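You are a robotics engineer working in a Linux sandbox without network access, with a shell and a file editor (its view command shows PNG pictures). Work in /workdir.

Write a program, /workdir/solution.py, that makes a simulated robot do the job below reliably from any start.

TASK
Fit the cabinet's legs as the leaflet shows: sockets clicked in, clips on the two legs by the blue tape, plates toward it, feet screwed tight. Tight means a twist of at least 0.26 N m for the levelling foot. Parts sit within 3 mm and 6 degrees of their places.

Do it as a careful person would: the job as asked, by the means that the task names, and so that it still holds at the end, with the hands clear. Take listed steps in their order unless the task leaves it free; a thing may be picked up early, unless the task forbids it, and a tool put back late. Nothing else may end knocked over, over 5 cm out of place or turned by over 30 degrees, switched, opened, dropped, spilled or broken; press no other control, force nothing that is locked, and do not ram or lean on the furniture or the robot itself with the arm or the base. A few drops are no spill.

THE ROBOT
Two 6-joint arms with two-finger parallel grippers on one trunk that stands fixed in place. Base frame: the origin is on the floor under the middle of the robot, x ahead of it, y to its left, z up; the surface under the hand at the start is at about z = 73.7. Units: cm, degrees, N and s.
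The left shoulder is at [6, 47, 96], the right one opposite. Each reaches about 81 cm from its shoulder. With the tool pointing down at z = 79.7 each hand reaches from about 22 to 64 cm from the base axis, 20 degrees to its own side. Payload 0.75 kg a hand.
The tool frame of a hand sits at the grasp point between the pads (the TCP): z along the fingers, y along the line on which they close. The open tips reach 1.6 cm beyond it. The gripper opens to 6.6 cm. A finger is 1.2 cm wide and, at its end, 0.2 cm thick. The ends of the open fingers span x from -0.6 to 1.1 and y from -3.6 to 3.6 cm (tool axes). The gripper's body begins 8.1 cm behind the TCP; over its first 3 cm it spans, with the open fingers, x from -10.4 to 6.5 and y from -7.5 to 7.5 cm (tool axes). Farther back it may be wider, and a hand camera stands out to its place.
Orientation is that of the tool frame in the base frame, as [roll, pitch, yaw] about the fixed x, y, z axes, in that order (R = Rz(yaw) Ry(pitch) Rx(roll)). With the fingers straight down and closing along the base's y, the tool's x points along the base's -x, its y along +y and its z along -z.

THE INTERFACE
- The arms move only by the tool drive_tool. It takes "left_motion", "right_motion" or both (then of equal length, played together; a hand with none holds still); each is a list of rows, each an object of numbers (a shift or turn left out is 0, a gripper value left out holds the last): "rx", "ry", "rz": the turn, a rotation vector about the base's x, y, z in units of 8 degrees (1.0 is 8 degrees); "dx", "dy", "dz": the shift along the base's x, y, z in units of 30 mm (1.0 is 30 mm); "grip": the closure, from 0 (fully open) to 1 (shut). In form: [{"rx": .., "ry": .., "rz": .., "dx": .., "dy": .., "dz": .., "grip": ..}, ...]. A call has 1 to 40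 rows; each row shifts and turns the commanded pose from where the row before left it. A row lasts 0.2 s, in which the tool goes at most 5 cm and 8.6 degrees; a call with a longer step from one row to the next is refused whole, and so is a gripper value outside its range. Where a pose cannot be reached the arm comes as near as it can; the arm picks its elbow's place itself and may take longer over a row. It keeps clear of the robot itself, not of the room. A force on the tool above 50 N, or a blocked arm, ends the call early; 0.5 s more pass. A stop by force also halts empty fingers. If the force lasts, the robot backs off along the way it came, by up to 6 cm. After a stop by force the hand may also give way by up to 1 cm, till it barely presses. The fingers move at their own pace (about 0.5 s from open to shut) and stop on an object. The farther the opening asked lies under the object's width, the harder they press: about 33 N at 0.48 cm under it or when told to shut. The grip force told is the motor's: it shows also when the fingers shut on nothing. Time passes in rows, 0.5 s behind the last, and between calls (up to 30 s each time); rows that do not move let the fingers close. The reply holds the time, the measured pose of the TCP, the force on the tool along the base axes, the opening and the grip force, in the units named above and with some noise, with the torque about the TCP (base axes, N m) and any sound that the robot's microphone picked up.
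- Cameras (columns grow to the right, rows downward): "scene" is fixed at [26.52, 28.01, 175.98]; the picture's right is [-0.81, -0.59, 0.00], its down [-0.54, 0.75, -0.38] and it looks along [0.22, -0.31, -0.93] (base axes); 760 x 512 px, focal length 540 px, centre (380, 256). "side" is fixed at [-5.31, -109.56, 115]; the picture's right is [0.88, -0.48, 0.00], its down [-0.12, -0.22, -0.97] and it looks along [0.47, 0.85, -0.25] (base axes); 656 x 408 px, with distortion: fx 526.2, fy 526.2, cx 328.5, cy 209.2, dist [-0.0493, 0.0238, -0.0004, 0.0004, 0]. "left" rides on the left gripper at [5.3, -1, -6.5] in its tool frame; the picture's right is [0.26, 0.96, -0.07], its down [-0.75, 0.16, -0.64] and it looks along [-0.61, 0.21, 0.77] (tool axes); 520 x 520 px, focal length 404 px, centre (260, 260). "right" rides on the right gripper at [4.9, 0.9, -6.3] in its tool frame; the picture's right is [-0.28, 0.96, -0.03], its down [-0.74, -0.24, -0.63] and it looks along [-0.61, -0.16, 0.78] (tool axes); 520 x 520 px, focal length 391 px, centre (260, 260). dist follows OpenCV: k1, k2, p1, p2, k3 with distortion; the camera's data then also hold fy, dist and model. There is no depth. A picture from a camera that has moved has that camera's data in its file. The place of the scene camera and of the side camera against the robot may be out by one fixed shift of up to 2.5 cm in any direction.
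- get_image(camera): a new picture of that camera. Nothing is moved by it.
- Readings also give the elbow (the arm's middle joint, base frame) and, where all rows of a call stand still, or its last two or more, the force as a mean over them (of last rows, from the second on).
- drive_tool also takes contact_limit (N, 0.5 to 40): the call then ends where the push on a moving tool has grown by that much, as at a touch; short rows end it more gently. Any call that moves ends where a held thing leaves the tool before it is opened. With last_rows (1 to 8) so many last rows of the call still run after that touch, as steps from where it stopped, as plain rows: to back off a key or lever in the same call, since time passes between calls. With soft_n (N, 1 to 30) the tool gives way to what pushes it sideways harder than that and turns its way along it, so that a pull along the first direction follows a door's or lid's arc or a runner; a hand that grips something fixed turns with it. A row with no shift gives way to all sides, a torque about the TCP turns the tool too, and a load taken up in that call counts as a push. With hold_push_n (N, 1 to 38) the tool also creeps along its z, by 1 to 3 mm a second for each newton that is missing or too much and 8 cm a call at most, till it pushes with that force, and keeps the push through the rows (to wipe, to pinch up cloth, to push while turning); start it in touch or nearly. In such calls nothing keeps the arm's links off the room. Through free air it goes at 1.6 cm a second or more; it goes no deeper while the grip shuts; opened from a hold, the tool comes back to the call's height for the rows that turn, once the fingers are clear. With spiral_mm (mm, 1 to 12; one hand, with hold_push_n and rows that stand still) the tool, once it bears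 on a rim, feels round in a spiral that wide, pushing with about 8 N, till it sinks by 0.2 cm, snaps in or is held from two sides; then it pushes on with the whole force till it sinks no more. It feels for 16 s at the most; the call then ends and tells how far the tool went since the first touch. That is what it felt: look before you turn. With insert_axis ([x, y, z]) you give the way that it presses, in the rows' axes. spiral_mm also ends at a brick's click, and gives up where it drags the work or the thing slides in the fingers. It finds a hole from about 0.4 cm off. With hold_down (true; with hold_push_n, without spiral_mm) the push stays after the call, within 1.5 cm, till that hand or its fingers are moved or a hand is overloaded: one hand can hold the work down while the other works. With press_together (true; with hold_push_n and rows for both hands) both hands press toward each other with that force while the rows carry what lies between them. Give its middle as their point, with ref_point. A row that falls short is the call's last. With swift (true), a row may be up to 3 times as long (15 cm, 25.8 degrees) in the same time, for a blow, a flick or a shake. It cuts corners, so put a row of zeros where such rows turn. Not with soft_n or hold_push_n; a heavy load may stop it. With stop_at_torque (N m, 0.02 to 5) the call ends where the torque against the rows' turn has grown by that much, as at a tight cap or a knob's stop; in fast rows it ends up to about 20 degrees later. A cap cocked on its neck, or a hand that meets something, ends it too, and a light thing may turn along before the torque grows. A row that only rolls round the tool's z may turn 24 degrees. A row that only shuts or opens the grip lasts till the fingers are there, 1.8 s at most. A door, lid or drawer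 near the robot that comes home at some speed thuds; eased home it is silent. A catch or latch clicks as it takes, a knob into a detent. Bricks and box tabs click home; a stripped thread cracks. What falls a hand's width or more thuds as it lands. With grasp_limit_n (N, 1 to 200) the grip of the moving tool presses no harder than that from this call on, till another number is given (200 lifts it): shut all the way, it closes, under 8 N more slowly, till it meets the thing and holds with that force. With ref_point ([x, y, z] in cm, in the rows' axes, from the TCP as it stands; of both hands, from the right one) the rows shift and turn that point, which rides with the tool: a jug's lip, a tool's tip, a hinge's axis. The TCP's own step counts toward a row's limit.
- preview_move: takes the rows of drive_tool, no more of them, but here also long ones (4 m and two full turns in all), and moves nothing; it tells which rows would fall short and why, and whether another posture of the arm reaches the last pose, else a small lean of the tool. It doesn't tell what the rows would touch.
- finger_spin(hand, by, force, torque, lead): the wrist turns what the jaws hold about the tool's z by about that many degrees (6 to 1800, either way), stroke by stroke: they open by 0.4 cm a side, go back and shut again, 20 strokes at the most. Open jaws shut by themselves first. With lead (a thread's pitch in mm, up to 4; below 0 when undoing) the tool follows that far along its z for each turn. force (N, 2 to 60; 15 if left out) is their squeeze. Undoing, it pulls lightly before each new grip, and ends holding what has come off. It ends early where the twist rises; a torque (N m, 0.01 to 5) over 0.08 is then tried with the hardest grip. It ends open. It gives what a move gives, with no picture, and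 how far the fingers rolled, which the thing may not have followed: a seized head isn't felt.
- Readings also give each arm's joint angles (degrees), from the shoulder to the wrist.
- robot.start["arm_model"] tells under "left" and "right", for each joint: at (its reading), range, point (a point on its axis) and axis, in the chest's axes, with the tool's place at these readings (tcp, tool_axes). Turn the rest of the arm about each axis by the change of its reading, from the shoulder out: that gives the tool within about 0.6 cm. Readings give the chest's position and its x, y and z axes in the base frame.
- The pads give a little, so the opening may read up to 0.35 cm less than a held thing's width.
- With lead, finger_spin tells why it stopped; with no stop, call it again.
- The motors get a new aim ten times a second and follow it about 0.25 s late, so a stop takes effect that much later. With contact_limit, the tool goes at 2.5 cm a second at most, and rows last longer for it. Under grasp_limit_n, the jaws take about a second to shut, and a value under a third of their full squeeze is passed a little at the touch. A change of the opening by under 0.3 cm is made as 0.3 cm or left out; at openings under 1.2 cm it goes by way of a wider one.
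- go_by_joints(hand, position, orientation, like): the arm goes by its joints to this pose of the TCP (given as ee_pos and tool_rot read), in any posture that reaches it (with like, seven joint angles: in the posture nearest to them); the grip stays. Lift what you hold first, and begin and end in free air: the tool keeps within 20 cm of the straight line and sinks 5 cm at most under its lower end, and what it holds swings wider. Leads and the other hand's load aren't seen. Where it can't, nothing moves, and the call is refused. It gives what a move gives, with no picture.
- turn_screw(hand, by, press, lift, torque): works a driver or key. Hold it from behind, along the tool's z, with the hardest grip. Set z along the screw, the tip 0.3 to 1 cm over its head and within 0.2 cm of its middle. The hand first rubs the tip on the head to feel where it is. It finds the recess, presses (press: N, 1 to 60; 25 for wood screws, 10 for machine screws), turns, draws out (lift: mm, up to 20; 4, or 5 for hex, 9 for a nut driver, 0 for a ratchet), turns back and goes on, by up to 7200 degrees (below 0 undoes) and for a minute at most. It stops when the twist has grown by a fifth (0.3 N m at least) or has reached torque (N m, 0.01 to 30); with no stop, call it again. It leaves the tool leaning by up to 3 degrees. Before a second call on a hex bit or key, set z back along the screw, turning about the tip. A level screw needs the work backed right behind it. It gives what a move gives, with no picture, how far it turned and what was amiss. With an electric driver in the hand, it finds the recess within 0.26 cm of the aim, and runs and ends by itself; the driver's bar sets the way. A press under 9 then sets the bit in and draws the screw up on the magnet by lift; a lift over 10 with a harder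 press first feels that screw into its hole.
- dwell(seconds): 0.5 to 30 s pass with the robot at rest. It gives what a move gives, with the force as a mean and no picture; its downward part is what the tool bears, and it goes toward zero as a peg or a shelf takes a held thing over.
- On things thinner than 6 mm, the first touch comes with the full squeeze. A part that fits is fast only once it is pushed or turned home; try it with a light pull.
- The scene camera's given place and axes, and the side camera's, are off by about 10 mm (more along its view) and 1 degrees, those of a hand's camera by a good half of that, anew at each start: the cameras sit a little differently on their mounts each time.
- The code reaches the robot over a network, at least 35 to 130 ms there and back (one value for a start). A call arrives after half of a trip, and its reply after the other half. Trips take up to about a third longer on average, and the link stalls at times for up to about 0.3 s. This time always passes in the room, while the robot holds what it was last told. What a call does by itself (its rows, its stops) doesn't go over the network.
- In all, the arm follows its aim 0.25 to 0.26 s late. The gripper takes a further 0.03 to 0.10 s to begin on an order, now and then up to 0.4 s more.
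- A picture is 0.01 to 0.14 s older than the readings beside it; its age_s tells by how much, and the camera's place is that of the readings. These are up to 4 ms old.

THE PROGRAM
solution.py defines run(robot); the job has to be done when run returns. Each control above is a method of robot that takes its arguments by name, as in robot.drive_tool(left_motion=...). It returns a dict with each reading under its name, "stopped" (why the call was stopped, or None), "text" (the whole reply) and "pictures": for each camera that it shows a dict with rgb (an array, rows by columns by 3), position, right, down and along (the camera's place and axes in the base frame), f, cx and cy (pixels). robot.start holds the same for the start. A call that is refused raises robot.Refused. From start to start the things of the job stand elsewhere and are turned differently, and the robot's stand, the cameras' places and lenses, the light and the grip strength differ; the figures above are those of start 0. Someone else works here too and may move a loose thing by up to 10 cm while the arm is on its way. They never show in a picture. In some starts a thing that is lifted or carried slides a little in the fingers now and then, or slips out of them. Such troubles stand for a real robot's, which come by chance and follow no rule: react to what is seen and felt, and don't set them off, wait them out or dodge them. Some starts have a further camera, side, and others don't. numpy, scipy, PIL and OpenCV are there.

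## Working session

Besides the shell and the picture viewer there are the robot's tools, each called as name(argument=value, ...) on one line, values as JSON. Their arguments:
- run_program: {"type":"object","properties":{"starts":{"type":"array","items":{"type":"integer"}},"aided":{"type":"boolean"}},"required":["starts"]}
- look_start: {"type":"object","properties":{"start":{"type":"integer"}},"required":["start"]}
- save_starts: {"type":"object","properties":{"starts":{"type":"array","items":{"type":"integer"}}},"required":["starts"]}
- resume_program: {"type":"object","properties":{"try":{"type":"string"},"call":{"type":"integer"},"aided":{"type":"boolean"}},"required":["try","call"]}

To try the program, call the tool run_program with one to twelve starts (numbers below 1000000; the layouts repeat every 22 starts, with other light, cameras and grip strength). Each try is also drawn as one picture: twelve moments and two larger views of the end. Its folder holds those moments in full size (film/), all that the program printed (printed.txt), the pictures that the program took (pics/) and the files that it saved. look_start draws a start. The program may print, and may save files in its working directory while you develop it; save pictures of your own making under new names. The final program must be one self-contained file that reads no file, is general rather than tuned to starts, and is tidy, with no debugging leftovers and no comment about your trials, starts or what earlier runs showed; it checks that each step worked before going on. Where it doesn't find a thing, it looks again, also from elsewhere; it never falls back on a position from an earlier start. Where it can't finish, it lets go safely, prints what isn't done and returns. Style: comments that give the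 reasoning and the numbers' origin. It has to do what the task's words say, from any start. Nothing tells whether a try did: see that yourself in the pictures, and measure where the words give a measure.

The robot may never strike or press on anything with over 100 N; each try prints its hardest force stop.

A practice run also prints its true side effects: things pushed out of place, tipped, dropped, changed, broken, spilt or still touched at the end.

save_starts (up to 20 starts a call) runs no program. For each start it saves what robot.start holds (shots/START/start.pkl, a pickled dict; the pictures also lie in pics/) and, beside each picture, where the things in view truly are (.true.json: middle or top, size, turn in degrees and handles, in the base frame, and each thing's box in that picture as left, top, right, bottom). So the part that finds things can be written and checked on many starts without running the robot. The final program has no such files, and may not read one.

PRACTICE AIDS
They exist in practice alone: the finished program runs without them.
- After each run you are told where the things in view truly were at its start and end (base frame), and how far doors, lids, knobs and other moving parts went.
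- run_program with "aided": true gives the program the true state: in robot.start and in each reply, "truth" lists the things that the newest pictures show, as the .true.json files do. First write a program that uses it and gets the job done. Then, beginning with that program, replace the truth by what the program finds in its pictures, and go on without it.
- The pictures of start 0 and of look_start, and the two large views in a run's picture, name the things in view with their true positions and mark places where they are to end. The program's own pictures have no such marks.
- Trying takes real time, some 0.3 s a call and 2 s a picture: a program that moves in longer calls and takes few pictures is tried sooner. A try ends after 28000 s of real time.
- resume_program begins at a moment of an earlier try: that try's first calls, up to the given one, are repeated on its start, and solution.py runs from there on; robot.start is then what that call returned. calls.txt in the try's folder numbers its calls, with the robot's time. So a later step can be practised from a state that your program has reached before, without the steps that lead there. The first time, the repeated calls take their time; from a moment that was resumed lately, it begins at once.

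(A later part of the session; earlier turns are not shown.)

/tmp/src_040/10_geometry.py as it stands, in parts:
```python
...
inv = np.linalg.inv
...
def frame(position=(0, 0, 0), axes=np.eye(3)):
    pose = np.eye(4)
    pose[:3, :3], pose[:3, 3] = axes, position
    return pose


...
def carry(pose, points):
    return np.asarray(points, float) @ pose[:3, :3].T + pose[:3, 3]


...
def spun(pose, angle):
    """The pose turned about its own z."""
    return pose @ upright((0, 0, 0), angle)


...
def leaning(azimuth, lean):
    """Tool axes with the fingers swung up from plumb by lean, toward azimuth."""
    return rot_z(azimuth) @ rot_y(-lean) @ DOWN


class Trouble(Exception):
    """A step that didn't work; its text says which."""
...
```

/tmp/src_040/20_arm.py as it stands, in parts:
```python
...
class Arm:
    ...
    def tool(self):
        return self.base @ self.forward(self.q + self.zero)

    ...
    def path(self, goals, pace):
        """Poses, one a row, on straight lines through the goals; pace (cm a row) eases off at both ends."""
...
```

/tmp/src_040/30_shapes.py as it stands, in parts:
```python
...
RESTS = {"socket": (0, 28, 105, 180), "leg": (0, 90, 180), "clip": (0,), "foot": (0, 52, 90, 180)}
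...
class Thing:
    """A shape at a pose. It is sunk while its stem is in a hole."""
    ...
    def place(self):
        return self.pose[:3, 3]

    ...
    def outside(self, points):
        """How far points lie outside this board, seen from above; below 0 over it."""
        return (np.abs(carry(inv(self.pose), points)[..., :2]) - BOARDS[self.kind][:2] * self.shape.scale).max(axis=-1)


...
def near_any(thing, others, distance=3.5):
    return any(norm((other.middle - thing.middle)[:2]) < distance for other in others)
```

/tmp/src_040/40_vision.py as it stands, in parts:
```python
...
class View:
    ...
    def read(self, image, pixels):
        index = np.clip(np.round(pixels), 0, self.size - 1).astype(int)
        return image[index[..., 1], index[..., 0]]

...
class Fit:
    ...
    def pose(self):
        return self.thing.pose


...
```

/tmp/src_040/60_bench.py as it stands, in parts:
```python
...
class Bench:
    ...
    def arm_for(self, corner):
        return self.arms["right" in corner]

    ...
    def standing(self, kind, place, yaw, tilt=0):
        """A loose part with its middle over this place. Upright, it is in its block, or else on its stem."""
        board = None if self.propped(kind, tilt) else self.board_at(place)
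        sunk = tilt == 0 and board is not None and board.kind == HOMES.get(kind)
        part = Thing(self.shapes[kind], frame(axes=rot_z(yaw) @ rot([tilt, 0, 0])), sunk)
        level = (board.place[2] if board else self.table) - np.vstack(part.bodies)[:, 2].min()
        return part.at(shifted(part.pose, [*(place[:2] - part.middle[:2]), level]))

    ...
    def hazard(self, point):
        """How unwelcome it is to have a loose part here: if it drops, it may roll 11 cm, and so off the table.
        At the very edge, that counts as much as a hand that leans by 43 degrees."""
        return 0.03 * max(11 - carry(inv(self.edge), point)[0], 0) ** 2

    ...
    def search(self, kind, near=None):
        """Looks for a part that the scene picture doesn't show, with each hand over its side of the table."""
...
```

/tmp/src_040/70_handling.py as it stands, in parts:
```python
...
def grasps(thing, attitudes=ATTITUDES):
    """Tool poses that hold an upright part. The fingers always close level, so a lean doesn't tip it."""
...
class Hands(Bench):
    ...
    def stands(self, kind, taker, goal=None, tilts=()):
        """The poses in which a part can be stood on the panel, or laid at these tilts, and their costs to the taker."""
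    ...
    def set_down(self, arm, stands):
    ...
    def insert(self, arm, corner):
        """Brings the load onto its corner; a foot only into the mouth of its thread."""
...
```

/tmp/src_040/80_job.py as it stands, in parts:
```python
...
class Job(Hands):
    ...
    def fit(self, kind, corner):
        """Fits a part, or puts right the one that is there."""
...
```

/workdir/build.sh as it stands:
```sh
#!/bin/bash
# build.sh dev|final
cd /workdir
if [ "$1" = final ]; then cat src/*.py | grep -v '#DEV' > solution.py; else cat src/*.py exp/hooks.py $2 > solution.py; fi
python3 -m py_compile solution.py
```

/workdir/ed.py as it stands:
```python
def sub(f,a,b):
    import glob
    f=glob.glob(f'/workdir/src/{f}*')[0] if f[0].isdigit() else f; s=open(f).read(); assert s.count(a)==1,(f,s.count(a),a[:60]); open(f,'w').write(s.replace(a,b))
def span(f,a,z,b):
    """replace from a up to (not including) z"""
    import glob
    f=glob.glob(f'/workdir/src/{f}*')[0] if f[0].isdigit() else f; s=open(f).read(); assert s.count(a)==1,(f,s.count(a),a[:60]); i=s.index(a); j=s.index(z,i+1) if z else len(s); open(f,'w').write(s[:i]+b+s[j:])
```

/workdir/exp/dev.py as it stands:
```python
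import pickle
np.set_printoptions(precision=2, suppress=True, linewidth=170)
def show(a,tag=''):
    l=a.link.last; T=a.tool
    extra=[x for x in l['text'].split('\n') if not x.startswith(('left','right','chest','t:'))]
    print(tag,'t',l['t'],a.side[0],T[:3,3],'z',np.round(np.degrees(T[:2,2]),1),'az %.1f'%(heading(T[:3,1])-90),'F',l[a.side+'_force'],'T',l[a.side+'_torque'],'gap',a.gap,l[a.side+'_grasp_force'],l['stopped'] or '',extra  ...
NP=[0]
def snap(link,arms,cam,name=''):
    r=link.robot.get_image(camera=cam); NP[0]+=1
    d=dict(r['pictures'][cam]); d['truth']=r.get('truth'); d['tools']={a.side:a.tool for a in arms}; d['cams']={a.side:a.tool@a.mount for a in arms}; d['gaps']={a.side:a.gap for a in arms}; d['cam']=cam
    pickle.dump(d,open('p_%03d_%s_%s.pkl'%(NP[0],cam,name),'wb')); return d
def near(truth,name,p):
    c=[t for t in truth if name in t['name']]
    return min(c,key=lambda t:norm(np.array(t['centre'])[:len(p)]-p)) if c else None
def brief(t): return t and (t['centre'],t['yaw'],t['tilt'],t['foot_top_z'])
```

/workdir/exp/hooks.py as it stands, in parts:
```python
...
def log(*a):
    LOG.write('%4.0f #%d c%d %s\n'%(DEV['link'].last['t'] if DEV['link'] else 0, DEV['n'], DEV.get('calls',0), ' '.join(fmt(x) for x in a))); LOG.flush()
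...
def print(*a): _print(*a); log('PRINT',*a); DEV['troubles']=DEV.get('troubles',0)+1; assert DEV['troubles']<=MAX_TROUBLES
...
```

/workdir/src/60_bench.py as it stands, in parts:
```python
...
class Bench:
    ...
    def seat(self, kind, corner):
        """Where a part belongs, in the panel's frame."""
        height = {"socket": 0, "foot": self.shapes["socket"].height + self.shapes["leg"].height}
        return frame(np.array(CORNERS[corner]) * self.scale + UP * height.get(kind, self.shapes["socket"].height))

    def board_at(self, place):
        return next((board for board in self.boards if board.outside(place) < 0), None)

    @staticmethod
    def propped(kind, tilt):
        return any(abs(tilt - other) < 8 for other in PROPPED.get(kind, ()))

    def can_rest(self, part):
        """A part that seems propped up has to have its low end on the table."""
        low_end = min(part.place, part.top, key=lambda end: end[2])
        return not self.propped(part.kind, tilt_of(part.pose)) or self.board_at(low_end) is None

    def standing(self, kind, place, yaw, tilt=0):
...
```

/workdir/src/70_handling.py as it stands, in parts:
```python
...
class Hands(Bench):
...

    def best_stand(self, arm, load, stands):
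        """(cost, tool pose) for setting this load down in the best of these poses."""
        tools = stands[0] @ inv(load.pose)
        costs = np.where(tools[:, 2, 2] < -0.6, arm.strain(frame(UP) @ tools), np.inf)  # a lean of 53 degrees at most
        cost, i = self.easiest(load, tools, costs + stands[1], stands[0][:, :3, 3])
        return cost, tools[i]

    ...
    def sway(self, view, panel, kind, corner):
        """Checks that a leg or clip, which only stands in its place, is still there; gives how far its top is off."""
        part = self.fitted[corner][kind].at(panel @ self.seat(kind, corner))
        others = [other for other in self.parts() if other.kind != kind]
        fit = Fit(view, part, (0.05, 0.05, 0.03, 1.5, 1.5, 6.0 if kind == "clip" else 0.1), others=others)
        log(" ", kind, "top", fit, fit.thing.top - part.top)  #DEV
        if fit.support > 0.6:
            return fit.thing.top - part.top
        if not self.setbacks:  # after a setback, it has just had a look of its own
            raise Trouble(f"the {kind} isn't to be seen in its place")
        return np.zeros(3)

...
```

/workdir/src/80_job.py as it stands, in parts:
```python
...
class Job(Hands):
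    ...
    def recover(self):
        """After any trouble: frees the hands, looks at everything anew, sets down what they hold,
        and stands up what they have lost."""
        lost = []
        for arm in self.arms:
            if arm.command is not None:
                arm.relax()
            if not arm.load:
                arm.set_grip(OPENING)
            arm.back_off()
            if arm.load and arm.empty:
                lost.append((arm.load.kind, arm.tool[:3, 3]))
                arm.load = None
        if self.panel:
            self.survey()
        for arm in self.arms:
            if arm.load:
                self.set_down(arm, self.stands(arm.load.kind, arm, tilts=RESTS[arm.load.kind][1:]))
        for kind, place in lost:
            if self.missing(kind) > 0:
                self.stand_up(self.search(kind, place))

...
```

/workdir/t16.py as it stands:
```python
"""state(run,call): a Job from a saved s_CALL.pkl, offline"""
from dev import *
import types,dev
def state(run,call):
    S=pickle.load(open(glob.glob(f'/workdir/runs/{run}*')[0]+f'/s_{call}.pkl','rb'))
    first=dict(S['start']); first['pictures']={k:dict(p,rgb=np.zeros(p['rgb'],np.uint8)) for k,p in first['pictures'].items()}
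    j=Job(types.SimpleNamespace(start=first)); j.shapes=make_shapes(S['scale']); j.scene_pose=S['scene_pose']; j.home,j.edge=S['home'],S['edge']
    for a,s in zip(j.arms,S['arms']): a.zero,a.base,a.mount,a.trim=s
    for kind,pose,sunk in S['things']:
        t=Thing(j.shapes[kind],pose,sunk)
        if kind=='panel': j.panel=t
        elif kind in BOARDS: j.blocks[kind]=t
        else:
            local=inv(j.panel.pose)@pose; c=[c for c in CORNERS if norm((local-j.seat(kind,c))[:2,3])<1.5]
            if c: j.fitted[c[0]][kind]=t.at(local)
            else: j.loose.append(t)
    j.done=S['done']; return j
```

run_program(starts=[441,442,443,444,446,447,449,451,453,454,455,460])

```text
start 441: the program ran to its end; ended at 2131 s after 1360 calls; force stops 0; side effects: none; picture: runs/040_start441/film.png
truly, at the start (base frame, cm): cabinet floor panel middle [53.5, -4.0, 74.0], turned -122.0 degrees; cabinet leg middle [43.3, -31.7, 77.9], turned 87.0 degrees; kick board clip middle [43.9, 37.4, 74.0], turned -76.0 degrees; cabinet leg middle [50.9, -32.1, 77.9], turned 0.0 degrees; kick board clip middle [43.9, 23.7, 74.0], turned -144.0 degrees; cabinet leg middle [58.6, -32.5, 77.9], turned 87.0 degrees; cabinet leg middle [66.3, -32.9, 77.9], turned 87.0 degrees; leg socket middle [62.3, 39.4, 75.6], turned -126.0 degrees; levelling foot middle [42.8, -39.3, 75.1], turned -41.0 degrees; leg socket middle [57.4, 32.7, 75.6], turned -126.0 degrees; levelling foot middle [50.5, -39.7, 75.1], turned -113.0 degrees; leg socket middle [69.0, 34.5, 75.6], turned -126.0 degrees; levelling foot middle [58.2, -40.1, 75.1], turned -56.0 degrees; leg socket middle [64.1, 27.8, 75.6], turned -126.0 degrees; levelling foot middle [65.8, -40.5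, 75.1], turned 76.0 degrees; leg block middle [54.5, -36.2, 74.2], turned -93.0 degrees
truly, at the end (base frame, cm): cabinet floor panel middle [54.3, -2.4, 74.0], turned 161.0 degrees; cabinet leg middle [39.8, -6.1, 80.0], turned -19.0 degrees; kick board clip middle [68.9, 1.8, 78.2], turned 169.0 degrees; cabinet leg middle [45.2, 9.6, 80.0], turned -109.0 degrees; kick board clip middle [45.4, 9.9, 78.2], turned 162.0 degrees; cabinet leg middle [68.9, 1.4, 80.0], turned -19.0 degrees; cabinet leg middle [63.4, -14.3, 80.0], turned 71.0 degrees; leg socket middle [63.4, -14.4, 75.6], turned 161.0 degrees; levelling foot middle [42.8, -39.3, 75.1], turned -41.0 degrees; leg socket middle [68.9, 1.4, 75.6], turned 161.0 degrees; levelling foot middle [39.8, -6.1, 84.2], turned -15.0 degrees; leg socket middle [45.3, 9.6, 75.6], turned 161.0 degrees; levelling foot middle [45.2, 9.6, 84.2], turned 127.0 degrees; leg socket middle [39.8, -6.1, 75.6], turned 161.0 degrees; levelling foot middle [68.9, 1.4, 84.2], turned -102.0 degrees; leg block middle [54.5, -36.2, 74.2], turned -93.0 degrees
back right foot: the panel isn't where it was
back right foot: the panel isn't where it was
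front right foot: the clip isn't to be seen in its place
back left foot: the right hand can't get at the foot
back left foot: the right hand can't get at the foot
back left foot: the right hand can't get at the foot
back left foot: the right hand can't get at the foot
back left foot: the right hand can't get at the foot
back left foot: the right hand can't get at the foot
front left foot: the panel isn't where it was
front left clip: the clip is out of reach
front left clip: the clip is out of reach
front left clip: the clip is out of reach
front left clip: the clip is out of reach
Not done: front left clip, back left foot

start 442: the program ran to its end; ended at 1571 s after 882 calls; force stops 0; side effects: none; picture: runs/040_start442/film.png
truly, at the start (base frame, cm): cabinet floor panel middle [53.3, -0.2, 74.8], turned -112.0 degrees; cabinet leg middle [31.6, -32.4, 79.0], turned -2.0 degrees; kick board clip middle [44.7, 34.8, 74.8], turned -66.0 degrees; cabinet leg middle [40.0, -32.3, 79.0], turned 91.0 degrees; kick board clip middle [38.6, 24.9, 74.8], turned -137.0 degrees; cabinet leg middle [48.4, -32.3, 79.0], turned -87.0 degrees; cabinet leg middle [56.7, -32.2, 79.0], turned 5.0 degrees; leg socket middle [57.2, 40.4, 76.4], turned -101.0 degrees; levelling foot middle [31.7, -40.7, 76.0], turned -37.0 degrees; leg socket middle [55.0, 31.6, 76.4], turned 76.0 degrees; levelling foot middle [40.1, -40.6, 76.0], turned 43.0 degrees; leg socket middle [66.0, 38.2, 76.4], turned 76.0 degrees; levelling foot middle [48.4, -40.5, 76.0], turned -151.0 degrees; leg socket middle [63.8, 29.4, 76.4], turned 76.0 degrees; levelling foot middle [56.8, -40.5, 76.0], turned -168.0 degrees; leg block middle [44.2, -36.5, 75.0], turned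 -89.0 degrees
truly, at the end (base frame, cm): cabinet floor panel middle [52.2, -1.0, 74.8], turned -88.0 degrees; cabinet leg middle [61.8, -14.2, 81.3], turned 2.0 degrees; kick board clip middle [43.3, -14.9, 79.3], turned -88.0 degrees; cabinet leg middle [43.7, -14.9, 81.3], turned 92.0 degrees; kick board clip middle [42.3, 12.2, 79.3], turned -85.0 degrees; cabinet leg middle [42.6, 12.3, 81.3], turned -88.0 degrees; cabinet leg middle [60.7, 13.0, 81.3], turned 92.0 degrees; leg socket middle [60.8, 13.0, 76.4], turned -88.0 degrees; levelling foot middle [60.7, 13.0, 85.9], turned 71.0 degrees; leg socket middle [42.6, 12.3, 76.4], turned 92.0 degrees; levelling foot middle [42.6, 12.3, 85.9], turned 131.0 degrees; leg socket middle [43.7, -15.0, 76.4], turned 92.0 degrees; levelling foot middle [43.7, -14.9, 85.9], turned -59.0 degrees; leg socket middle [61.8, -14.3, 76.4], turned 92.0 degrees; levelling foot middle [61.8, -14.2, 85.9], turned -86.0 degrees; leg block middle [44.0, -36.6, 75.0], turned -90.0 degrees
All legs are fitted.

start 443: the program ran to its end; ended at 1649 s after 913 calls; force stops 0; side effects: none; picture: runs/040_start443/film.png
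truly, at the start (base frame, cm): cabinet floor panel middle [53.7, 11.2, 75.7], turned -83.0 degrees; cabinet leg middle [42.7, -16.8, 79.5], turned 74.0 degrees; kick board clip middle [42.5, 54.6, 75.7], turned -74.0 degrees; cabinet leg middle [50.0, -19.0, 79.5], turned -18.0 degrees; kick board clip middle [42.2, 38.9, 75.7], turned -156.0 degrees; cabinet leg middle [57.4, -21.1, 79.5], turned -111.0 degrees; cabinet leg middle [64.8, -23.2, 79.5], turned -110.0 degrees; leg socket middle [55.1, 47.7, 77.2], turned -66.0 degrees; levelling foot middle [40.6, -24.1, 76.8], turned -145.0 degrees; leg socket middle [58.4, 40.1, 77.2], turned -66.0 degrees; levelling foot middle [47.9, -26.2, 76.8], turned -30.0 degrees; leg socket middle [62.7, 51.0, 77.2], turned -66.0 degrees; levelling foot middle [55.3, -28.4, 76.8], turned -93.0 degrees; leg socket middle [66.0, 43.4, 77.2], turned -66.0 degrees; levelling foot middle [62.6, -30.5, 76.8], turned -152.0 degrees; leg block middle [52.6, -23.8, 75.9], turned -106.0 degrees
truly, at the end (base frame, cm): cabinet floor panel middle [52.5, 7.4, 75.7], turned -103.0 degrees; cabinet leg middle [57.8, -6.6, 81.6], turned 77.0 degrees; kick board clip middle [46.8, 21.5, 79.9], turned -102.0 degrees; cabinet leg middle [41.6, -2.8, 81.6], turned -13.0 degrees; kick board clip middle [41.1, -2.7, 79.8], turned -105.0 degrees; cabinet leg middle [47.3, 21.5, 81.7], turned -103.0 degrees; cabinet leg middle [63.5, 17.7, 81.7], turned -103.0 degrees; leg socket middle [63.5, 17.7, 77.2], turned -103.0 degrees; levelling foot middle [57.8, -6.6, 85.9], turned -50.0 degrees; leg socket middle [47.3, 21.5, 77.2], turned -103.0 degrees; levelling foot middle [41.6, -2.8, 85.9], turned 77.0 degrees; leg socket middle [57.8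, -6.7, 77.2], turned -103.0 degrees; levelling foot middle [47.3, 21.5, 85.9], turned 17.0 degrees; leg socket middle [41.6, -2.8, 77.2], turned -103.0 degrees; levelling foot middle [63.5, 17.7, 85.9], turned -21.0 degrees; socket block middle [60.3, 45.6, 75.7], turned -66.0 degrees
All legs are fitted.

start 444: the program ran to its end; ended at 1525 s after 873 calls; force stops 0; side effects: none; picture: runs/040_start444/film.png
truly, at the start (base frame, cm): cabinet floor panel middle [55.0, 1.0, 74.5], turned -94.0 degrees; cabinet leg middle [39.4, -27.6, 78.8], turned 179.0 degrees; kick board clip middle [44.3, 40.4, 74.5], turned -95.0 degrees; cabinet leg middle [48.0, -27.5, 78.8], turned -88.0 degrees; kick board clip middle [49.0, 28.1, 74.5], turned -91.0 degrees; cabinet leg middle [56.6, -27.5, 78.8], turned 90.0 degrees; cabinet leg middle [65.2, -27.4, 78.8], turned 178.0 degrees; leg socket middle [60.3, 38.6, 76.2], turned 84.0 degrees; levelling foot middle [39.5, -36.1, 75.7], turned 54.0 degrees; leg socket middle [59.4, 29.3, 76.2], turned 84.0 degrees; levelling foot middle [48.1, -36.0, 75.7], turned 160.0 degrees; leg socket middle [69.5, 37.6, 76.2], turned 84.0 degrees; levelling foot middle [56.6, -36.0, 75.7], turned -134.0 degrees; leg socket middle [68.6, 28.4, 76.2], turned 84.0 degrees; levelling foot middle [65.2, -35.9, 75.7], turned 154.0 degrees; leg block middle [52.3, -31.9, 74.7], turned -90.0 degrees
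truly, at the end (base frame, cm): cabinet floor panel middle [54.9, -1.1, 74.5], turned -96.0 degrees; cabinet leg middle [62.5, -16.0, 81.2], turned 174.0 degrees; kick board clip middle [46.6, 13.8, 79.1], turned -94.0 degrees; cabinet leg middle [44.0, -13.9, 81.2], turned -96.0 degrees; kick board clip middle [43.5, -13.8, 79.1], turned -97.0 degrees; cabinet leg middle [47.1, 13.8, 81.2], turned 174.0 degrees; cabinet leg middle [65.6, 11.7, 81.2], turned 174.0 degrees; leg socket middle [65.7, 11.8, 76.2], turned 84.0 degrees; levelling foot middle [44.0, -13.9, 85.9], turned 95.0 degrees; leg socket middle [47.2, 13.8, 76.2], turned 84.0 degrees; levelling foot middle [47.1, 13.8, 85.9], turned -138.0 degrees; leg socket middle [62.5, -16.0, 76.2], turned 84.0 degrees; levelling foot middle [62.5, -16.0, 85.9], turned -100.0 degrees; leg socket middle [44.1, -13.9, 76.2], turned 84.0 degrees; levelling foot middle [65.6, 11.7, 85.9], turned -138.0 degrees; leg block middle [52.3, -31.9, 74.7], turned -90.0 degrees
All legs are fitted.

start 446: the program ran to its end; ended at 1783 s after 962 calls; force stops 0; side effects: none; picture: runs/040_start446/film.png
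truly, at the start (base frame, cm): cabinet floor panel middle [50.7, 6.6, 74.8], turned -89.0 degrees; cabinet leg middle [38.3, -23.8, 78.8], turned 87.0 degrees; kick board clip middle [38.3, 42.6, 74.8], turned -29.0 degrees; cabinet leg middle [46.3, -24.3, 78.8], turned 1.0 degrees; kick board clip middle [46.9, 37.9, 74.8], turned -101.0 degrees; cabinet leg middle [54.3, -24.8, 78.8], turned -98.0 degrees; cabinet leg middle [62.4, -25.3, 78.8], turned 172.0 degrees; leg socket middle [63.1, 47.8, 76.4], turned -112.0 degrees; levelling foot middle [37.8, -31.7, 75.9], turned 57.0 degrees; leg socket middle [59.8, 39.7, 76.4], turned -112.0 degrees; levelling foot middle [45.8, -32.2, 75.9], turned 96.0 degrees; leg socket middle [71.2, 44.4, 76.4], turned -112.0 degrees; levelling foot middle [53.9, -32.7, 75.9], turned 51.0 degrees; leg socket middle [67.8, 36.4, 76.4], turned -112.0 degrees; levelling foot middle [61.9, -33.2, 75.9], turned -23.0 degrees; leg block middle [50.1, -28.6, 75.0], turned -93.0 degrees
truly, at the end (base frame, cm): cabinet floor panel middle [51.0, 3.2, 74.8], turned -104.0 degrees; cabinet leg middle [56.3, -11.6, 81.0], turned 76.0 degrees; kick board clip middle [39.0, -7.2, 79.1], turned -105.0 degrees; cabinet leg middle [39.3, -7.4, 81.0], turned -15.0 degrees; kick board clip middle [45.3, 18.1, 79.1], turned -102.0 degrees; cabinet leg middle [45.8, 18.0, 81.0], turned -104.0 degrees; cabinet leg middle [62.7, 13.8, 81.0], turned 166.0 degrees; leg socket middle [62.7, 13.8, 76.4], turned -104.0 degrees; levelling foot middle [45.8, 18.0, 85.5], turned -144.0 degrees; leg socket middle [45.8, 18.1, 76.4], turned -104.0 degrees; levelling foot middle [56.3, -11.6, 85.5], turned 163.0 degrees; leg socket middle [39.4,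 -7.4, 76.4], turned -104.0 degrees; levelling foot middle [39.3, -7.4, 85.5], turned 147.0 degrees; leg socket middle [56.3, -11.7, 76.4], turned -104.0 degrees; levelling foot middle [62.7, 13.8, 85.5], turned 80.0 degrees; leg block middle [49.6, -28.7, 75.0], turned -94.0 degrees
All legs are fitted.

start 447: the program ran to its end; ended at 1646 s after 875 calls; force stops 0; side effects: none; picture: runs/040_start447/film.png
truly, at the start (base frame, cm): cabinet floor panel middle [58.1, -2.4, 74.6], turned -99.0 degrees; cabinet leg middle [42.8, -27.2, 78.9], turned 65.0 degrees; kick board clip middle [43.4, 36.0, 74.6], turned -99.0 degrees; cabinet leg middle [50.8, -30.8, 78.9], turned 154.0 degrees; kick board clip middle [42.6, 27.7, 74.6], turned -164.0 degrees; cabinet leg middle [58.7, -34.4, 78.9], turned 65.0 degrees; cabinet leg middle [66.7, -38.1, 78.9], turned -29.0 degrees; leg socket middle [60.1, 40.7, 76.3], turned 51.0 degrees; levelling foot middle [39.2, -35.0, 75.8], turned 89.0 degrees; leg socket middle [54.1, 33.3, 76.3], turned 51.0 degrees; levelling foot middle [47.2, -38.7, 75.8], turned -3.0 degrees; leg socket middle [67.5, 34.7, 76.3], turned 51.0 degrees; levelling foot middle [55.1, -42.3, 75.8], turned 53.0 degrees; leg socket middle [61.5, 27.3, 76.3], turned 54.0 degrees; levelling foot middle [63.1, -45.9, 75.8], turned -43.0 degrees; leg block middle [52.9, -36.7, 74.8], turned -115.0 degrees
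truly, at the end (base frame, cm): cabinet floor panel middle [57.3, -0.2, 74.6], turned -94.0 degrees; cabinet leg middle [46.8, -13.8, 81.4], turned 86.0 degrees; kick board clip middle [46.4, -13.6, 79.3], turned -95.0 degrees; cabinet leg middle [65.8, -15.0, 81.4], turned 176.0 degrees; kick board clip middle [48.1, 14.6, 79.3], turned -93.0 degrees; cabinet leg middle [48.6, 14.6, 81.4], turned 86.0 degrees; cabinet leg middle [67.6, 13.4, 81.4], turned 86.0 degrees; leg socket middle [67.6, 13.4, 76.3], turned 86.0 degrees; levelling foot middle [46.8, -13.8, 86.2], turned -110.0 degrees; leg socket middle [48.7, 14.7, 76.3], turned 86.0 degrees; levelling foot middle [48.6, 14.6, 86.2], turned 160.0 degrees; leg socket middle [46.9, -13.8, 76.3], turned 86.0 degrees; levelling foot middle [67.6, 13.4, 86.2], turned -125.0 degrees; leg socket middle [65.8, -15.0, 76.3], turned 86.0 degrees; levelling foot middle [65.8, -15.0, 86.2], turned 115.0 degrees; leg block middle [52.9, -36.7, 74.8], turned -114.0 degrees
All legs are fitted.

start 449: the program ran to its end; ended at 1729 s after 913 calls; force stops 0; side effects: none; picture: runs/040_start449/film.png
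truly, at the start (base frame, cm): cabinet floor panel middle [48.9, 3.3, 74.0], turned -87.0 degrees; cabinet leg middle [43.2, -26.6, 78.4], turned 85.0 degrees; kick board clip middle [47.3, 45.7, 74.0], turned -79.0 degrees; cabinet leg middle [51.9, -27.4, 78.4], turned 85.0 degrees; kick board clip middle [40.5, 36.0, 74.0], turned -119.0 degrees; cabinet leg middle [60.7, -28.3, 78.4], turned 81.0 degrees; cabinet leg middle [69.4, -29.1, 78.4], turned 85.0 degrees; leg socket middle [55.6, 42.5, 75.8], turned 93.0 degrees; levelling foot middle [42.4, -35.2, 75.3], turned -101.0 degrees; leg socket middle [56.2, 33.1, 75.8], turned 93.0 degrees; levelling foot middle [51.1, -36.1, 75.3], turned -150.0 degrees; leg socket middle [65.1, 43.1, 75.8], turned 96.0 degrees; levelling foot middle [59.9, -36.9, 75.3], turned -8.0 degrees; leg socket middle [65.7, 33.6, 75.8], turned 93.0 degrees; levelling foot middle [68.6, -37.7, 75.3], turned -76.0 degrees; leg block middle [55.9, -32.3, 74.2], turned -95.0 degrees
truly, at the end (base frame, cm): cabinet floor panel middle [48.4, 0.8, 74.0], turned -90.0 degrees; cabinet leg middle [57.9, -13.5, 80.8], turned 90.0 degrees; kick board clip middle [38.4, 15.0, 78.8], turned -90.0 degrees; cabinet leg middle [38.9, -13.4, 80.8], turned 89.0 degrees; kick board clip middle [38.4, -13.4, 78.8], turned -90.0 degrees; cabinet leg middle [38.9, 15.0, 80.8], turned 90.0 degrees; cabinet leg middle [57.9, 15.1, 80.8], turned 90.0 degrees; leg socket middle [57.9, 15.1, 75.8], turned 90.0 degrees; levelling foot middle [38.9, -13.4, 85.7], turned 101.0 degrees; leg socket middle [38.9, 15.1, 75.8], turned 90.0 degrees; levelling foot middle [38.9, 15.0, 85.7], turned 64.0 degrees; leg socket middle [57.9, -13.5, 75.8], turned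 90.0 degrees; levelling foot middle [57.9, -13.5, 85.7], turned -165.0 degrees; leg socket middle [38.9, -13.5, 75.8], turned 90.0 degrees; levelling foot middle [57.9, 15.1, 85.7], turned 156.0 degrees
front right foot: the clip isn't to be seen in its place
All legs are fitted.

start 451: the program ran to its end; ended at 1589 s after 895 calls; force stops 0; side effects: none; picture: runs/040_start451/film.png
truly, at the start (base frame, cm): cabinet floor panel middle [50.8, 7.5, 74.8], turned -103.0 degrees; cabinet leg middle [40.1, -27.2, 79.2], turned 98.0 degrees; kick board clip middle [31.6, 45.1, 74.8], turned -54.0 degrees; cabinet leg middle [48.9, -26.0, 79.2], turned 98.0 degrees; kick board clip middle [35.3, 32.9, 74.8], turned -87.0 degrees; cabinet leg middle [57.6, -24.8, 79.2], turned -174.0 degrees; cabinet leg middle [66.4, -23.5, 79.2], turned 94.0 degrees; leg socket middle [47.7, 49.6, 76.5], turned 77.0 degrees; levelling foot middle [41.3, -35.8, 76.0], turned 48.0 degrees; leg socket middle [45.4, 40.2, 76.5], turned 77.0 degrees; levelling foot middle [50.1, -34.6, 76.0], turned -104.0 degrees; leg socket middle [57.0, 47.3, 76.5], turned 77.0 degrees; levelling foot middle [58.9, -33.4, 76.0], turned 81.0 degrees; leg socket middle [54.7, 38.0, 76.5], turned 77.0 degrees; levelling foot middle [67.6, -32.2, 76.0], turned 1.0 degrees; leg block middle [53.9, -29.8, 75.0], turned -82.0 degrees
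truly, at the end (base frame, cm): cabinet floor panel middle [42.3, 2.5, 74.8], turned -83.0 degrees; cabinet leg middle [53.6, -10.5, 81.6], turned 97.0 degrees; kick board clip middle [34.2, -12.9, 79.5], turned -82.0 degrees; cabinet leg middle [34.7, -12.9, 81.6], turned 97.0 degrees; kick board clip middle [30.4, 15.5, 79.5], turned -83.0 degrees; cabinet leg middle [31.0, 15.6, 81.6], turned -173.0 degrees; cabinet leg middle [50.0, 18.1, 81.6], turned 97.0 degrees; leg socket middle [34.7, -13.0, 76.5], turned 97.0 degrees; levelling foot middle [34.7, -12.9, 86.5], turned -130.0 degrees; leg socket middle [50.0, 18.0, 76.5], turned 97.0 degrees; levelling foot middle [31.0, 15.6, 86.5], turned 48.0 degrees; leg socket middle [53.7, -10.6, 76.5], turned -83.0 degrees; levelling foot middle [53.6, -10.5, 86.5], turned -107.0 degrees; leg socket middle [31.0, 15.6, 76.5], turned 97.0 degrees; levelling foot middle [50.0, 18.1, 86.5], turned -161.0 degrees; socket block middle [51.2, 43.8, 74.8], turned -103.0 degrees
putting the panel back: the left arm was stopped (stopped in row 32 (left hand): the arm was blocked (hand on something outside); the commanded pose is now the measured one)
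putting the panel back: the left arm was stopped (stopped in row 6 (left hand): the arm was blocked (hand on something outside); the commanded pose is now the measured one)
All legs are fitted.

start 453: the program ran to its end; ended at 1486 s after 823 calls; force stops 0; side effects: none; picture: runs/040_start453/film.png
truly, at the start (base frame, cm): cabinet floor panel middle [47.9, 7.0, 74.4], turned -93.0 degrees; cabinet leg middle [34.9, -23.5, 78.8], turned -179.0 degrees; kick board clip middle [36.9, 44.0, 74.4], turned -60.0 degrees; cabinet leg middle [43.7, -23.0, 78.8], turned -174.0 degrees; kick board clip middle [34.2, 33.2, 74.4], turned -86.0 degrees; cabinet leg middle [52.6, -22.5, 78.8], turned 93.0 degrees; cabinet leg middle [61.5, -21.9, 78.8], turned 93.0 degrees; leg socket middle [51.9, 43.5, 76.2], turned 98.0 degrees; levelling foot middle [35.4, -32.2, 75.7], turned 175.0 degrees; leg socket middle [53.3, 34.0, 76.2], turned 98.0 degrees; levelling foot middle [44.2, -31.7, 75.7], turned -8.0 degrees; leg socket middle [61.5, 44.9, 76.2], turned 98.0 degrees; levelling foot middle [53.1, -31.2, 75.7], turned -2.0 degrees; leg socket middle [62.8, 35.4, 76.2], turned 100.0 degrees; levelling foot middle [62.0, -30.7, 75.7], turned 130.0 degrees; leg block middle [48.4, -27.2, 74.6], turned -87.0 degrees
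truly, at the end (base frame, cm): cabinet floor panel middle [47.9, 4.1, 74.4], turned -89.0 degrees; cabinet leg middle [57.8, -10.2, 81.3], turned -179.0 degrees; kick board clip middle [38.0, -10.5, 79.2], turned -88.0 degrees; cabinet leg middle [38.5, -10.5, 81.3], turned -179.0 degrees; kick board clip middle [37.5, 18.3, 79.2], turned -89.0 degrees; cabinet leg middle [38.0, 18.3, 81.3], turned 91.0 degrees; cabinet leg middle [57.2, 18.7, 81.3], turned -179.0 degrees; leg socket middle [57.3, 18.8, 76.2], turned 91.0 degrees; levelling foot middle [57.8, -10.2, 86.2], turned -155.0 degrees; leg socket middle [38.0, 18.4, 76.2], turned 91.0 degrees; levelling foot middle [38.5, -10.5, 86.2], turned 56.0 degrees; leg socket middle [57.8, -10.2, 76.2], turned 91.0 degrees; levelling foot middle [38.0, 18.3, 86.2], turned 42.0 degrees; leg socket middle [38.6, -10.6, 76.2], turned 91.0 degrees; levelling foot middle [57.2, 18.7, 86.2], turned -153.0 degrees; leg block middle [48.2, -27.4, 74.6], turned -86.0 degrees
All legs are fitted.

start 454: the program ran to its end; ended at 1321 s after 889 calls; force stops 0; side effects: lg foot1 is still touched; picture: runs/040_start454/film.png
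truly, at the start (base frame, cm): cabinet floor panel middle [49.5, 10.9, 74.7], turned -96.0 degrees; cabinet leg middle [46.2, -16.9, 78.7], turned 67.0 degrees; kick board clip middle [37.3, 45.3, 74.7], turned -84.0 degrees; cabinet leg middle [53.6, -20.0, 78.7], turned 67.0 degrees; kick board clip middle [43.7, 40.0, 74.7], turned -119.0 degrees; cabinet leg middle [61.1, -23.1, 78.7], turned 71.0 degrees; cabinet leg middle [68.5, -26.1, 78.7], turned 154.0 degrees; leg socket middle [59.8, 52.1, 76.3], turned -100.0 degrees; levelling foot middle [43.2, -24.2, 75.9], turned 95.0 degrees; leg socket middle [58.3, 43.5, 76.3], turned -100.0 degrees; levelling foot middle [50.6, -27.3, 75.9], turned -125.0 degrees; leg socket middle [68.4, 50.6, 76.3], turned -100.0 degrees; levelling foot middle [58.0, -30.4, 75.9], turned -128.0 degrees; leg socket middle [66.9, 42.0, 76.3], turned -100.0 degrees; levelling foot middle [65.4, -33.5, 75.9], turned 111.0 degrees
truly, at the end (base frame, cm): cabinet floor panel middle [44.4, 9.9, 74.7], turned -104.0 degrees; cabinet leg middle [49.6, -5.0, 81.0], turned 74.0 degrees; kick board clip middle [38.7, 24.9, 79.1], turned -105.0 degrees; cabinet leg middle [32.7, -0.7, 81.0], turned 76.0 degrees; kick board clip middle [32.3, -0.6, 79.1], turned -103.0 degrees; cabinet leg middle [39.1, 24.8, 81.0], turned 76.0 degrees; cabinet leg middle [56.0, 20.5, 81.0], turned -105.0 degrees; leg socket middle [56.0, 20.4, 76.3], turned -104.0 degrees; levelling foot middle [43.2, -24.2, 75.9], turned 95.0 degrees; leg socket middle [39.2, 24.7, 76.3], turned -104.0 degrees; levelling foot middle [23.9, -53.8, 98.3], turned -146.0 degrees; leg socket middle [32.7, -0.7, 76.3], turned -104.0 degrees; levelling foot middle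 [49.6, -5.0, 85.4], turned -42.0 degrees; leg socket middle [49.6, -5.0, 76.3], turned -104.0 degrees; levelling foot middle [65.5, -33.4, 75.9], turned 111.0 degrees
front right foot: the clip isn't to be seen in its place
front right foot: there is no place to stand the foot
front right foot: there is no place to stand the foot
front right foot: there is no place to stand the foot
front right foot: there is no place to stand the foot
front right foot: there is no place to stand the foot
back left foot: there is no place to stand the foot
back left foot: there is no place to stand the foot
back left foot: there is no place to stand the foot
back left foot: there is no place to stand the foot
back left foot: there is no place to stand the foot
back left foot: there is no place to stand the foot
front left foot: there is no place to stand the foot
front left foot: there is no place to stand the foot
front left foot: there is no place to stand the foot
front left foot: there is no place to stand the foot
front left foot: there is no place to stand the foot
front left foot: there is no place to stand the foot
putting the panel back: there is no place to stand the foot
putting the panel back: there is no place to stand the foot
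front left clip: there is no place to stand the foot
front left clip: there is no place to stand the foot
front left clip: there is no place to stand the foot
front left clip: there is no place to stand the foot
front right clip: there is no place to stand the foot
front right clip: there is no place to stand the foot
front right clip: there is no place to stand the foot
front right clip: there is no place to stand the foot
clearing the hands: there is no place to stand the foot
clearing the hands: there is no place to stand the foot
Not done: front right foot, back left foot, front left foot

start 455: the program ran to its end; ended at 1559 s after 854 calls; force stops 0; side effects: none; picture: runs/040_start455/film.png
truly, at the start (base frame, cm): cabinet floor panel middle [51.3, 7.5, 74.5], turned -108.0 degrees; cabinet leg middle [44.0, -26.2, 78.4], turned 94.0 degrees; kick board clip middle [51.4, 42.7, 74.5], turned -43.0 degrees; cabinet leg middle [51.8, -25.6, 78.4], turned 94.0 degrees; kick board clip middle [39.5, 32.2, 74.5], turned -118.0 degrees; cabinet leg middle [59.7, -25.0, 78.4], turned -90.0 degrees; cabinet leg middle [67.5, -24.4, 78.4], turned 91.0 degrees; leg socket middle [61.9, 40.2, 76.1], turned -88.0 degrees; levelling foot middle [44.6, -34.0, 75.6], turned -154.0 degrees; leg socket middle [62.2, 31.7, 76.1], turned -88.0 degrees; levelling foot middle [52.4, -33.4, 75.6], turned -59.0 degrees; leg socket middle [70.5, 40.6, 76.1], turned -88.0 degrees; levelling foot middle [60.3, -32.8, 75.6], turned -85.0 degrees; leg socket middle [70.8, 32.0, 76.1], turned -88.0 degrees; levelling foot middle [68.1, -32.2, 75.6], turned 47.0 degrees
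truly, at the end (base frame, cm): cabinet floor panel middle [50.8, 3.8, 74.5], turned -103.0 degrees; cabinet leg middle [56.2, -10.5, 80.6], turned 77.0 degrees; kick board clip middle [39.2, -6.6, 78.8], turned -103.0 degrees; cabinet leg middle [45.2, 18.2, 80.6], turned 167.0 degrees; kick board clip middle [44.8, 18.3, 78.8], turned -101.0 degrees; cabinet leg middle [39.6, -6.8, 80.6], turned -14.0 degrees; cabinet leg middle [61.9, 14.5, 80.6], turned 167.0 degrees; leg socket middle [45.3, 18.2, 76.1], turned -103.0 degrees; levelling foot middle [56.2, -10.5, 84.9], turned 28.0 degrees; leg socket middle [61.9, 14.5, 76.1], turned -103.0 degrees; levelling foot middle [39.6, -6.8, 84.9], turned 148.0 degrees; leg socket middle [56.3, -10.5, 76.1], turned -103.0 degrees; levelling foot middle [45.2, 18.2, 84.9], turned -166.0 degrees; leg socket middle [39.6, -6.8, 76.1], turned -103.0 degrees; levelling foot middle [61.9, 14.5, 84.9], turned -83.0 degrees
All legs are fitted.

start 460: the program ran to its end; ended at 1720 s after 987 calls; force stops 0; side effects: none; picture: runs/040_start460/film.png
truly, at the start (base frame, cm): cabinet floor panel middle [55.8, 5.8, 74.5], turned -126.0 degrees; cabinet leg middle [45.6, -30.3, 78.4], turned 79.0 degrees; kick board clip middle [44.5, 36.5, 74.5], turned -95.0 degrees; cabinet leg middle [53.3, -32.2, 78.4], turned -18.0 degrees; kick board clip middle [45.7, 29.4, 74.5], turned -110.0 degrees; cabinet leg middle [60.9, -34.1, 78.4], turned -102.0 degrees; cabinet leg middle [68.6, -36.0, 78.4], turned 75.0 degrees; leg socket middle [65.5, 42.4, 76.0], turned -130.0 degrees; levelling foot middle [43.7, -37.9, 75.6], turned -134.0 degrees; leg socket middle [60.0, 35.8, 76.0], turned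 -130.0 degrees; levelling foot middle [51.4, -39.8, 75.6], turned -83.0 degrees; leg socket middle [72.1, 36.9, 76.0], turned -130.0 degrees; levelling foot middle [59.0, -41.7, 75.6], turned -142.0 degrees; leg socket middle [66.5, 30.3, 76.0], turned -130.0 degrees; levelling foot middle [66.7, -43.6, 75.6], turned 109.0 degrees; leg block middle [56.1, -37.0, 74.6], turned -104.0 degrees
truly, at the end (base frame, cm): cabinet floor panel middle [55.8, 5.2, 74.5], turned -102.0 degrees; cabinet leg middle [61.6, -9.2, 80.6], turned 78.0 degrees; kick board clip middle [44.5, -5.7, 78.7], turned -100.0 degrees; cabinet leg middle [44.9, -5.7, 80.6], turned -12.0 degrees; kick board clip middle [49.8, 19.5, 78.7], turned -101.0 degrees; cabinet leg middle [50.1, 19.5, 80.6], turned -12.0 degrees; cabinet leg middle [66.8, 16.0, 80.6], turned 78.0 degrees; leg socket middle [66.9, 16.1, 76.0], turned -102.0 degrees; levelling foot middle [61.6, -9.2, 85.0], turned -49.0 degrees; leg socket middle [50.1, 19.5, 76.0], turned -102.0 degrees; levelling foot middle [44.9, -5.7, 85.0], turned 42.0 degrees; leg socket middle [44.8, -5.7, 76.0], turned -102.0 degrees; levelling foot middle [50.1, 19.5, 85.0], turned -26.0 degrees; leg socket middle [61.6, -9.2, 76.0], turned -102.0 degrees; levelling foot middle [66.8, 16.0, 85.0], turned -115.0 degrees; leg block middle [56.1, -37.1, 74.6], turned -103.0 degrees
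All legs are fitted.
```

```bash
cd /workdir
ls runs/040_start441/film runs/040_start451/film | tr '\n' ' '; ls runs/040_start441/pics | grep png | sed -n '60,80p' | tr '\n' ' '; echo; ls runs/040_start451/pics | grep png | tail -8 | tr '\n' ' '; echo; grep -n get_image runs/040_start441/calls.txt | sed -n '62,76p' | awk '{printf "%s@%s ",$1,$2}'; echo; tail -42 runs/040_start451/calls.txt | awk '{printf "%s@%s%s ",$1,$2,substr($4,1,2)}'
```

```text
runs/040_start441/film: 00_0s.png 01_75s.png 02_198s.png 03_371s.png 04_707s.png 05_946s.png 06_1362s.png 07_1501s.png 08_1844s.png 09_1975s.png 10_2083s.png 11_2131s.png  runs/040_start451/film: 00_0s.png 01_47s.png 02_96s.png 03_172s.png 04_259s.png 05_406s.png 06_590s.png 07_728s.png 08_898s.png 09_1182s.png 10_1454s.png 11_1589s.png 160_right.png 163_scene.png 165_left.png 176_right.png 199_left.png 211_left.png 230_left.png 232_left.png 245_left.png 256_right.png 265_right.png 279_right.png 281_right.png 291_right.png 311_right.png 313_right.png 322_right.png 337_right.png 339_right.png 350_right.png 363_left.png 
899_scene.png 900_scene.png 902_left.png 916_scene.png 918_left.png 921_right.png 939_right.png 956_right.png 
455:455@665.1 466:466@683.2 475:475@696.7 496:496@724.4 498:498@728.3 512:512@748.8 584:584@923.4 590:590@933.7 600:600@945.9 602:602@950.5 631:631@984.7 637:637@995.1 648:648@1008.6 650:650@1013.0 681:681@1048.7 
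854@1527.4ge 855@1530.8dr 856@1530.9ge 857@1534.2dr 858@1537.7dr 859@1537.8ge 860@1540.2dr 861@1541.5dr 862@1543.1dr 863@1544.0dr 864@1544.8dr 865@1545.5dr 866@1546.3dr 867@1548.0dr 868@1549.0dr 869@1550.1dr 870@1553.9dr 871@1554.9dr 872@1555.8dr 873@1556.8dr 874@1558.0dr 875@1559.9dr 876@1561.7dr 877@1561.8ge 878@1564.2dr 879@1565.6dr 880@1566.4dr 881@1567.2dr 882@1568.8dr 883@1569.5dr 884@1571.2dr 885@1572.2dr 886@1573.3dr 887@1577.1dr 888@1578.2dr 889@1579.2dr 890@1580.2dr 891@1581.3dr 892@1583.1dr 893@1585.1dr 894@1585.1ge 895@1589.1dr 
```

```bash
cd /workdir && python3 - <<'E'
from ed import *
span('70','''        if fit.support > 0.6:
            return fit.thing.top - part.top''','''    @staticmethod
    def sunk_by''','''        # After a setback, it has just had a look of its own.
        if fit.support < 0.35 and fit.count > 20 and not self.setbacks:
            raise Trouble(f"the {kind} isn't to be seen in its place")
        return (fit.thing.top - part.top) * (fit.support > 0.6)

''')
sub('70','''    def best_stand(self, arm, load, stands):''','''    def table_stands(self, kind):
        """The like on the bare table, no farther out than the boards show it to go."""
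        ends = [board.place[1] + side * 10 for board in self.boards for side in (-1, 1)]
        places = [carry(self.edge, np.array([x, y, 0.0])) for x in range(4, 30, 3) for y in range(-60, 61, 3)]
        parts = [self.standing(kind, place, 0) for place in places
                 if min(ends) < place[1] < max(ends) and all(board.outside(place) > 4 for board in self.boards)]
        poses = [spun(part.pose, turn) for part in parts if not near_any(part, self.parts(), 8)
                 for turn in range(0, 360, 15)]
        return np.array(poses), np.array([self.hazard(pose[:3, 3]) for pose in poses])

    def unload(self, arm):
        """Frees a hand: upright on the panel if it gets there with this hold, else on the table, else laid down."""
        on_panel = self.stands(arm.load.kind, arm, tilts=RESTS[arm.load.kind][1:])
        on_table = self.table_stands(arm.load.kind)
        self.set_down(arm, (np.r_[on_panel[0], on_table[0]], np.r_[on_panel[1], on_table[1] + 10]))

    def best_stand(self, arm, load, stands):''')
sub('80','''                self.set_down(arm, self.stands(arm.load.kind, arm, tilts=RESTS[arm.load.kind][1:]))
''','''                self.unload(arm)
''')
E
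./build.sh dev; cat > /tmp/h2.py <<'E'
import sys; sys.path.insert(0,'/workdir')
from t16 import *
import re
from multiprocessing import Pool
def job(d):
    run=d.split('/')[-1]; L=open(d+'/log.txt').read(); out=[]
    for what in ('front left socket','back left socket','back right leg','front left clip','back right foot','front right foot','front left foot'):
        corner,kind=what.rsplit(' ',1)
        j=state(run,re.search(r'c(\d+) == '+what+' 0',L)[1]); arm=j.arm_for(corner)
        part=j.standing(kind,arm.shoulder+[40,0,0],0); g=grasps(part,frame(axes=leaning(0,0)))
        load=Thing(part.shape,inv(g)@part.pose,False)
        a=j.best_stand(arm,load,j.stands(kind,arm))[0]; c,tool=j.best_stand(arm,load,j.table_stands(kind))
        if np.isinf(a) or np.isinf(c): out.append('%s%s %s/%s'%(corner.split()[1][0],kind[0],'P' if np.isfinite(a) else '-', '%.0f,%.0f'%tuple(tool[:2,3]) if np.isfinite(c) else 'NONE'))
    return run[9:],out
if __name__=='__main__':
    for r in Pool(4).map(job,sorted(glob.glob('/workdir/runs/03[34]*'))):
        if r[1]: print(r[0],*r[1])
E
python3 /tmp/h2.py
```

```text
331 ls -/56,21
332 rl P/NONE rf P/NONE rf P/NONE
333 rl -/39,-33 rf -/39,-33 rf -/39,-33
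334 rl P/NONE rf P/NONE rf P/NONE
336 rl P/NONE rf P/NONE rf P/NONE
337 ls -/49,43
341 rl P/NONE rf P/NONE rf P/NONE
343 rl P/NONE rf P/NONE rf P/NONE
344 rl -/45,-34 rf -/45,-34 rf -/45,-34
401 rl -/39,-12 rf -/39,-12 rf -/39,-12
402 rl P/NONE rf P/NONE rf P/NONE
412 rl P/NONE rf P/NONE rf P/NONE
417 rl P/NONE rf P/NONE rf P/NONE
```

```bash
cd /workdir && python3 - <<'E'
from ed import *
sub('70','return np.array(poses), np.array([self.hazard(pose[:3, 3]) for pose in poses])','return np.reshape(poses, (-1, 4, 4)), np.array([self.hazard(pose[:3, 3]) for pose in poses])')
E
./build.sh dev
```

```text
(no output)
```

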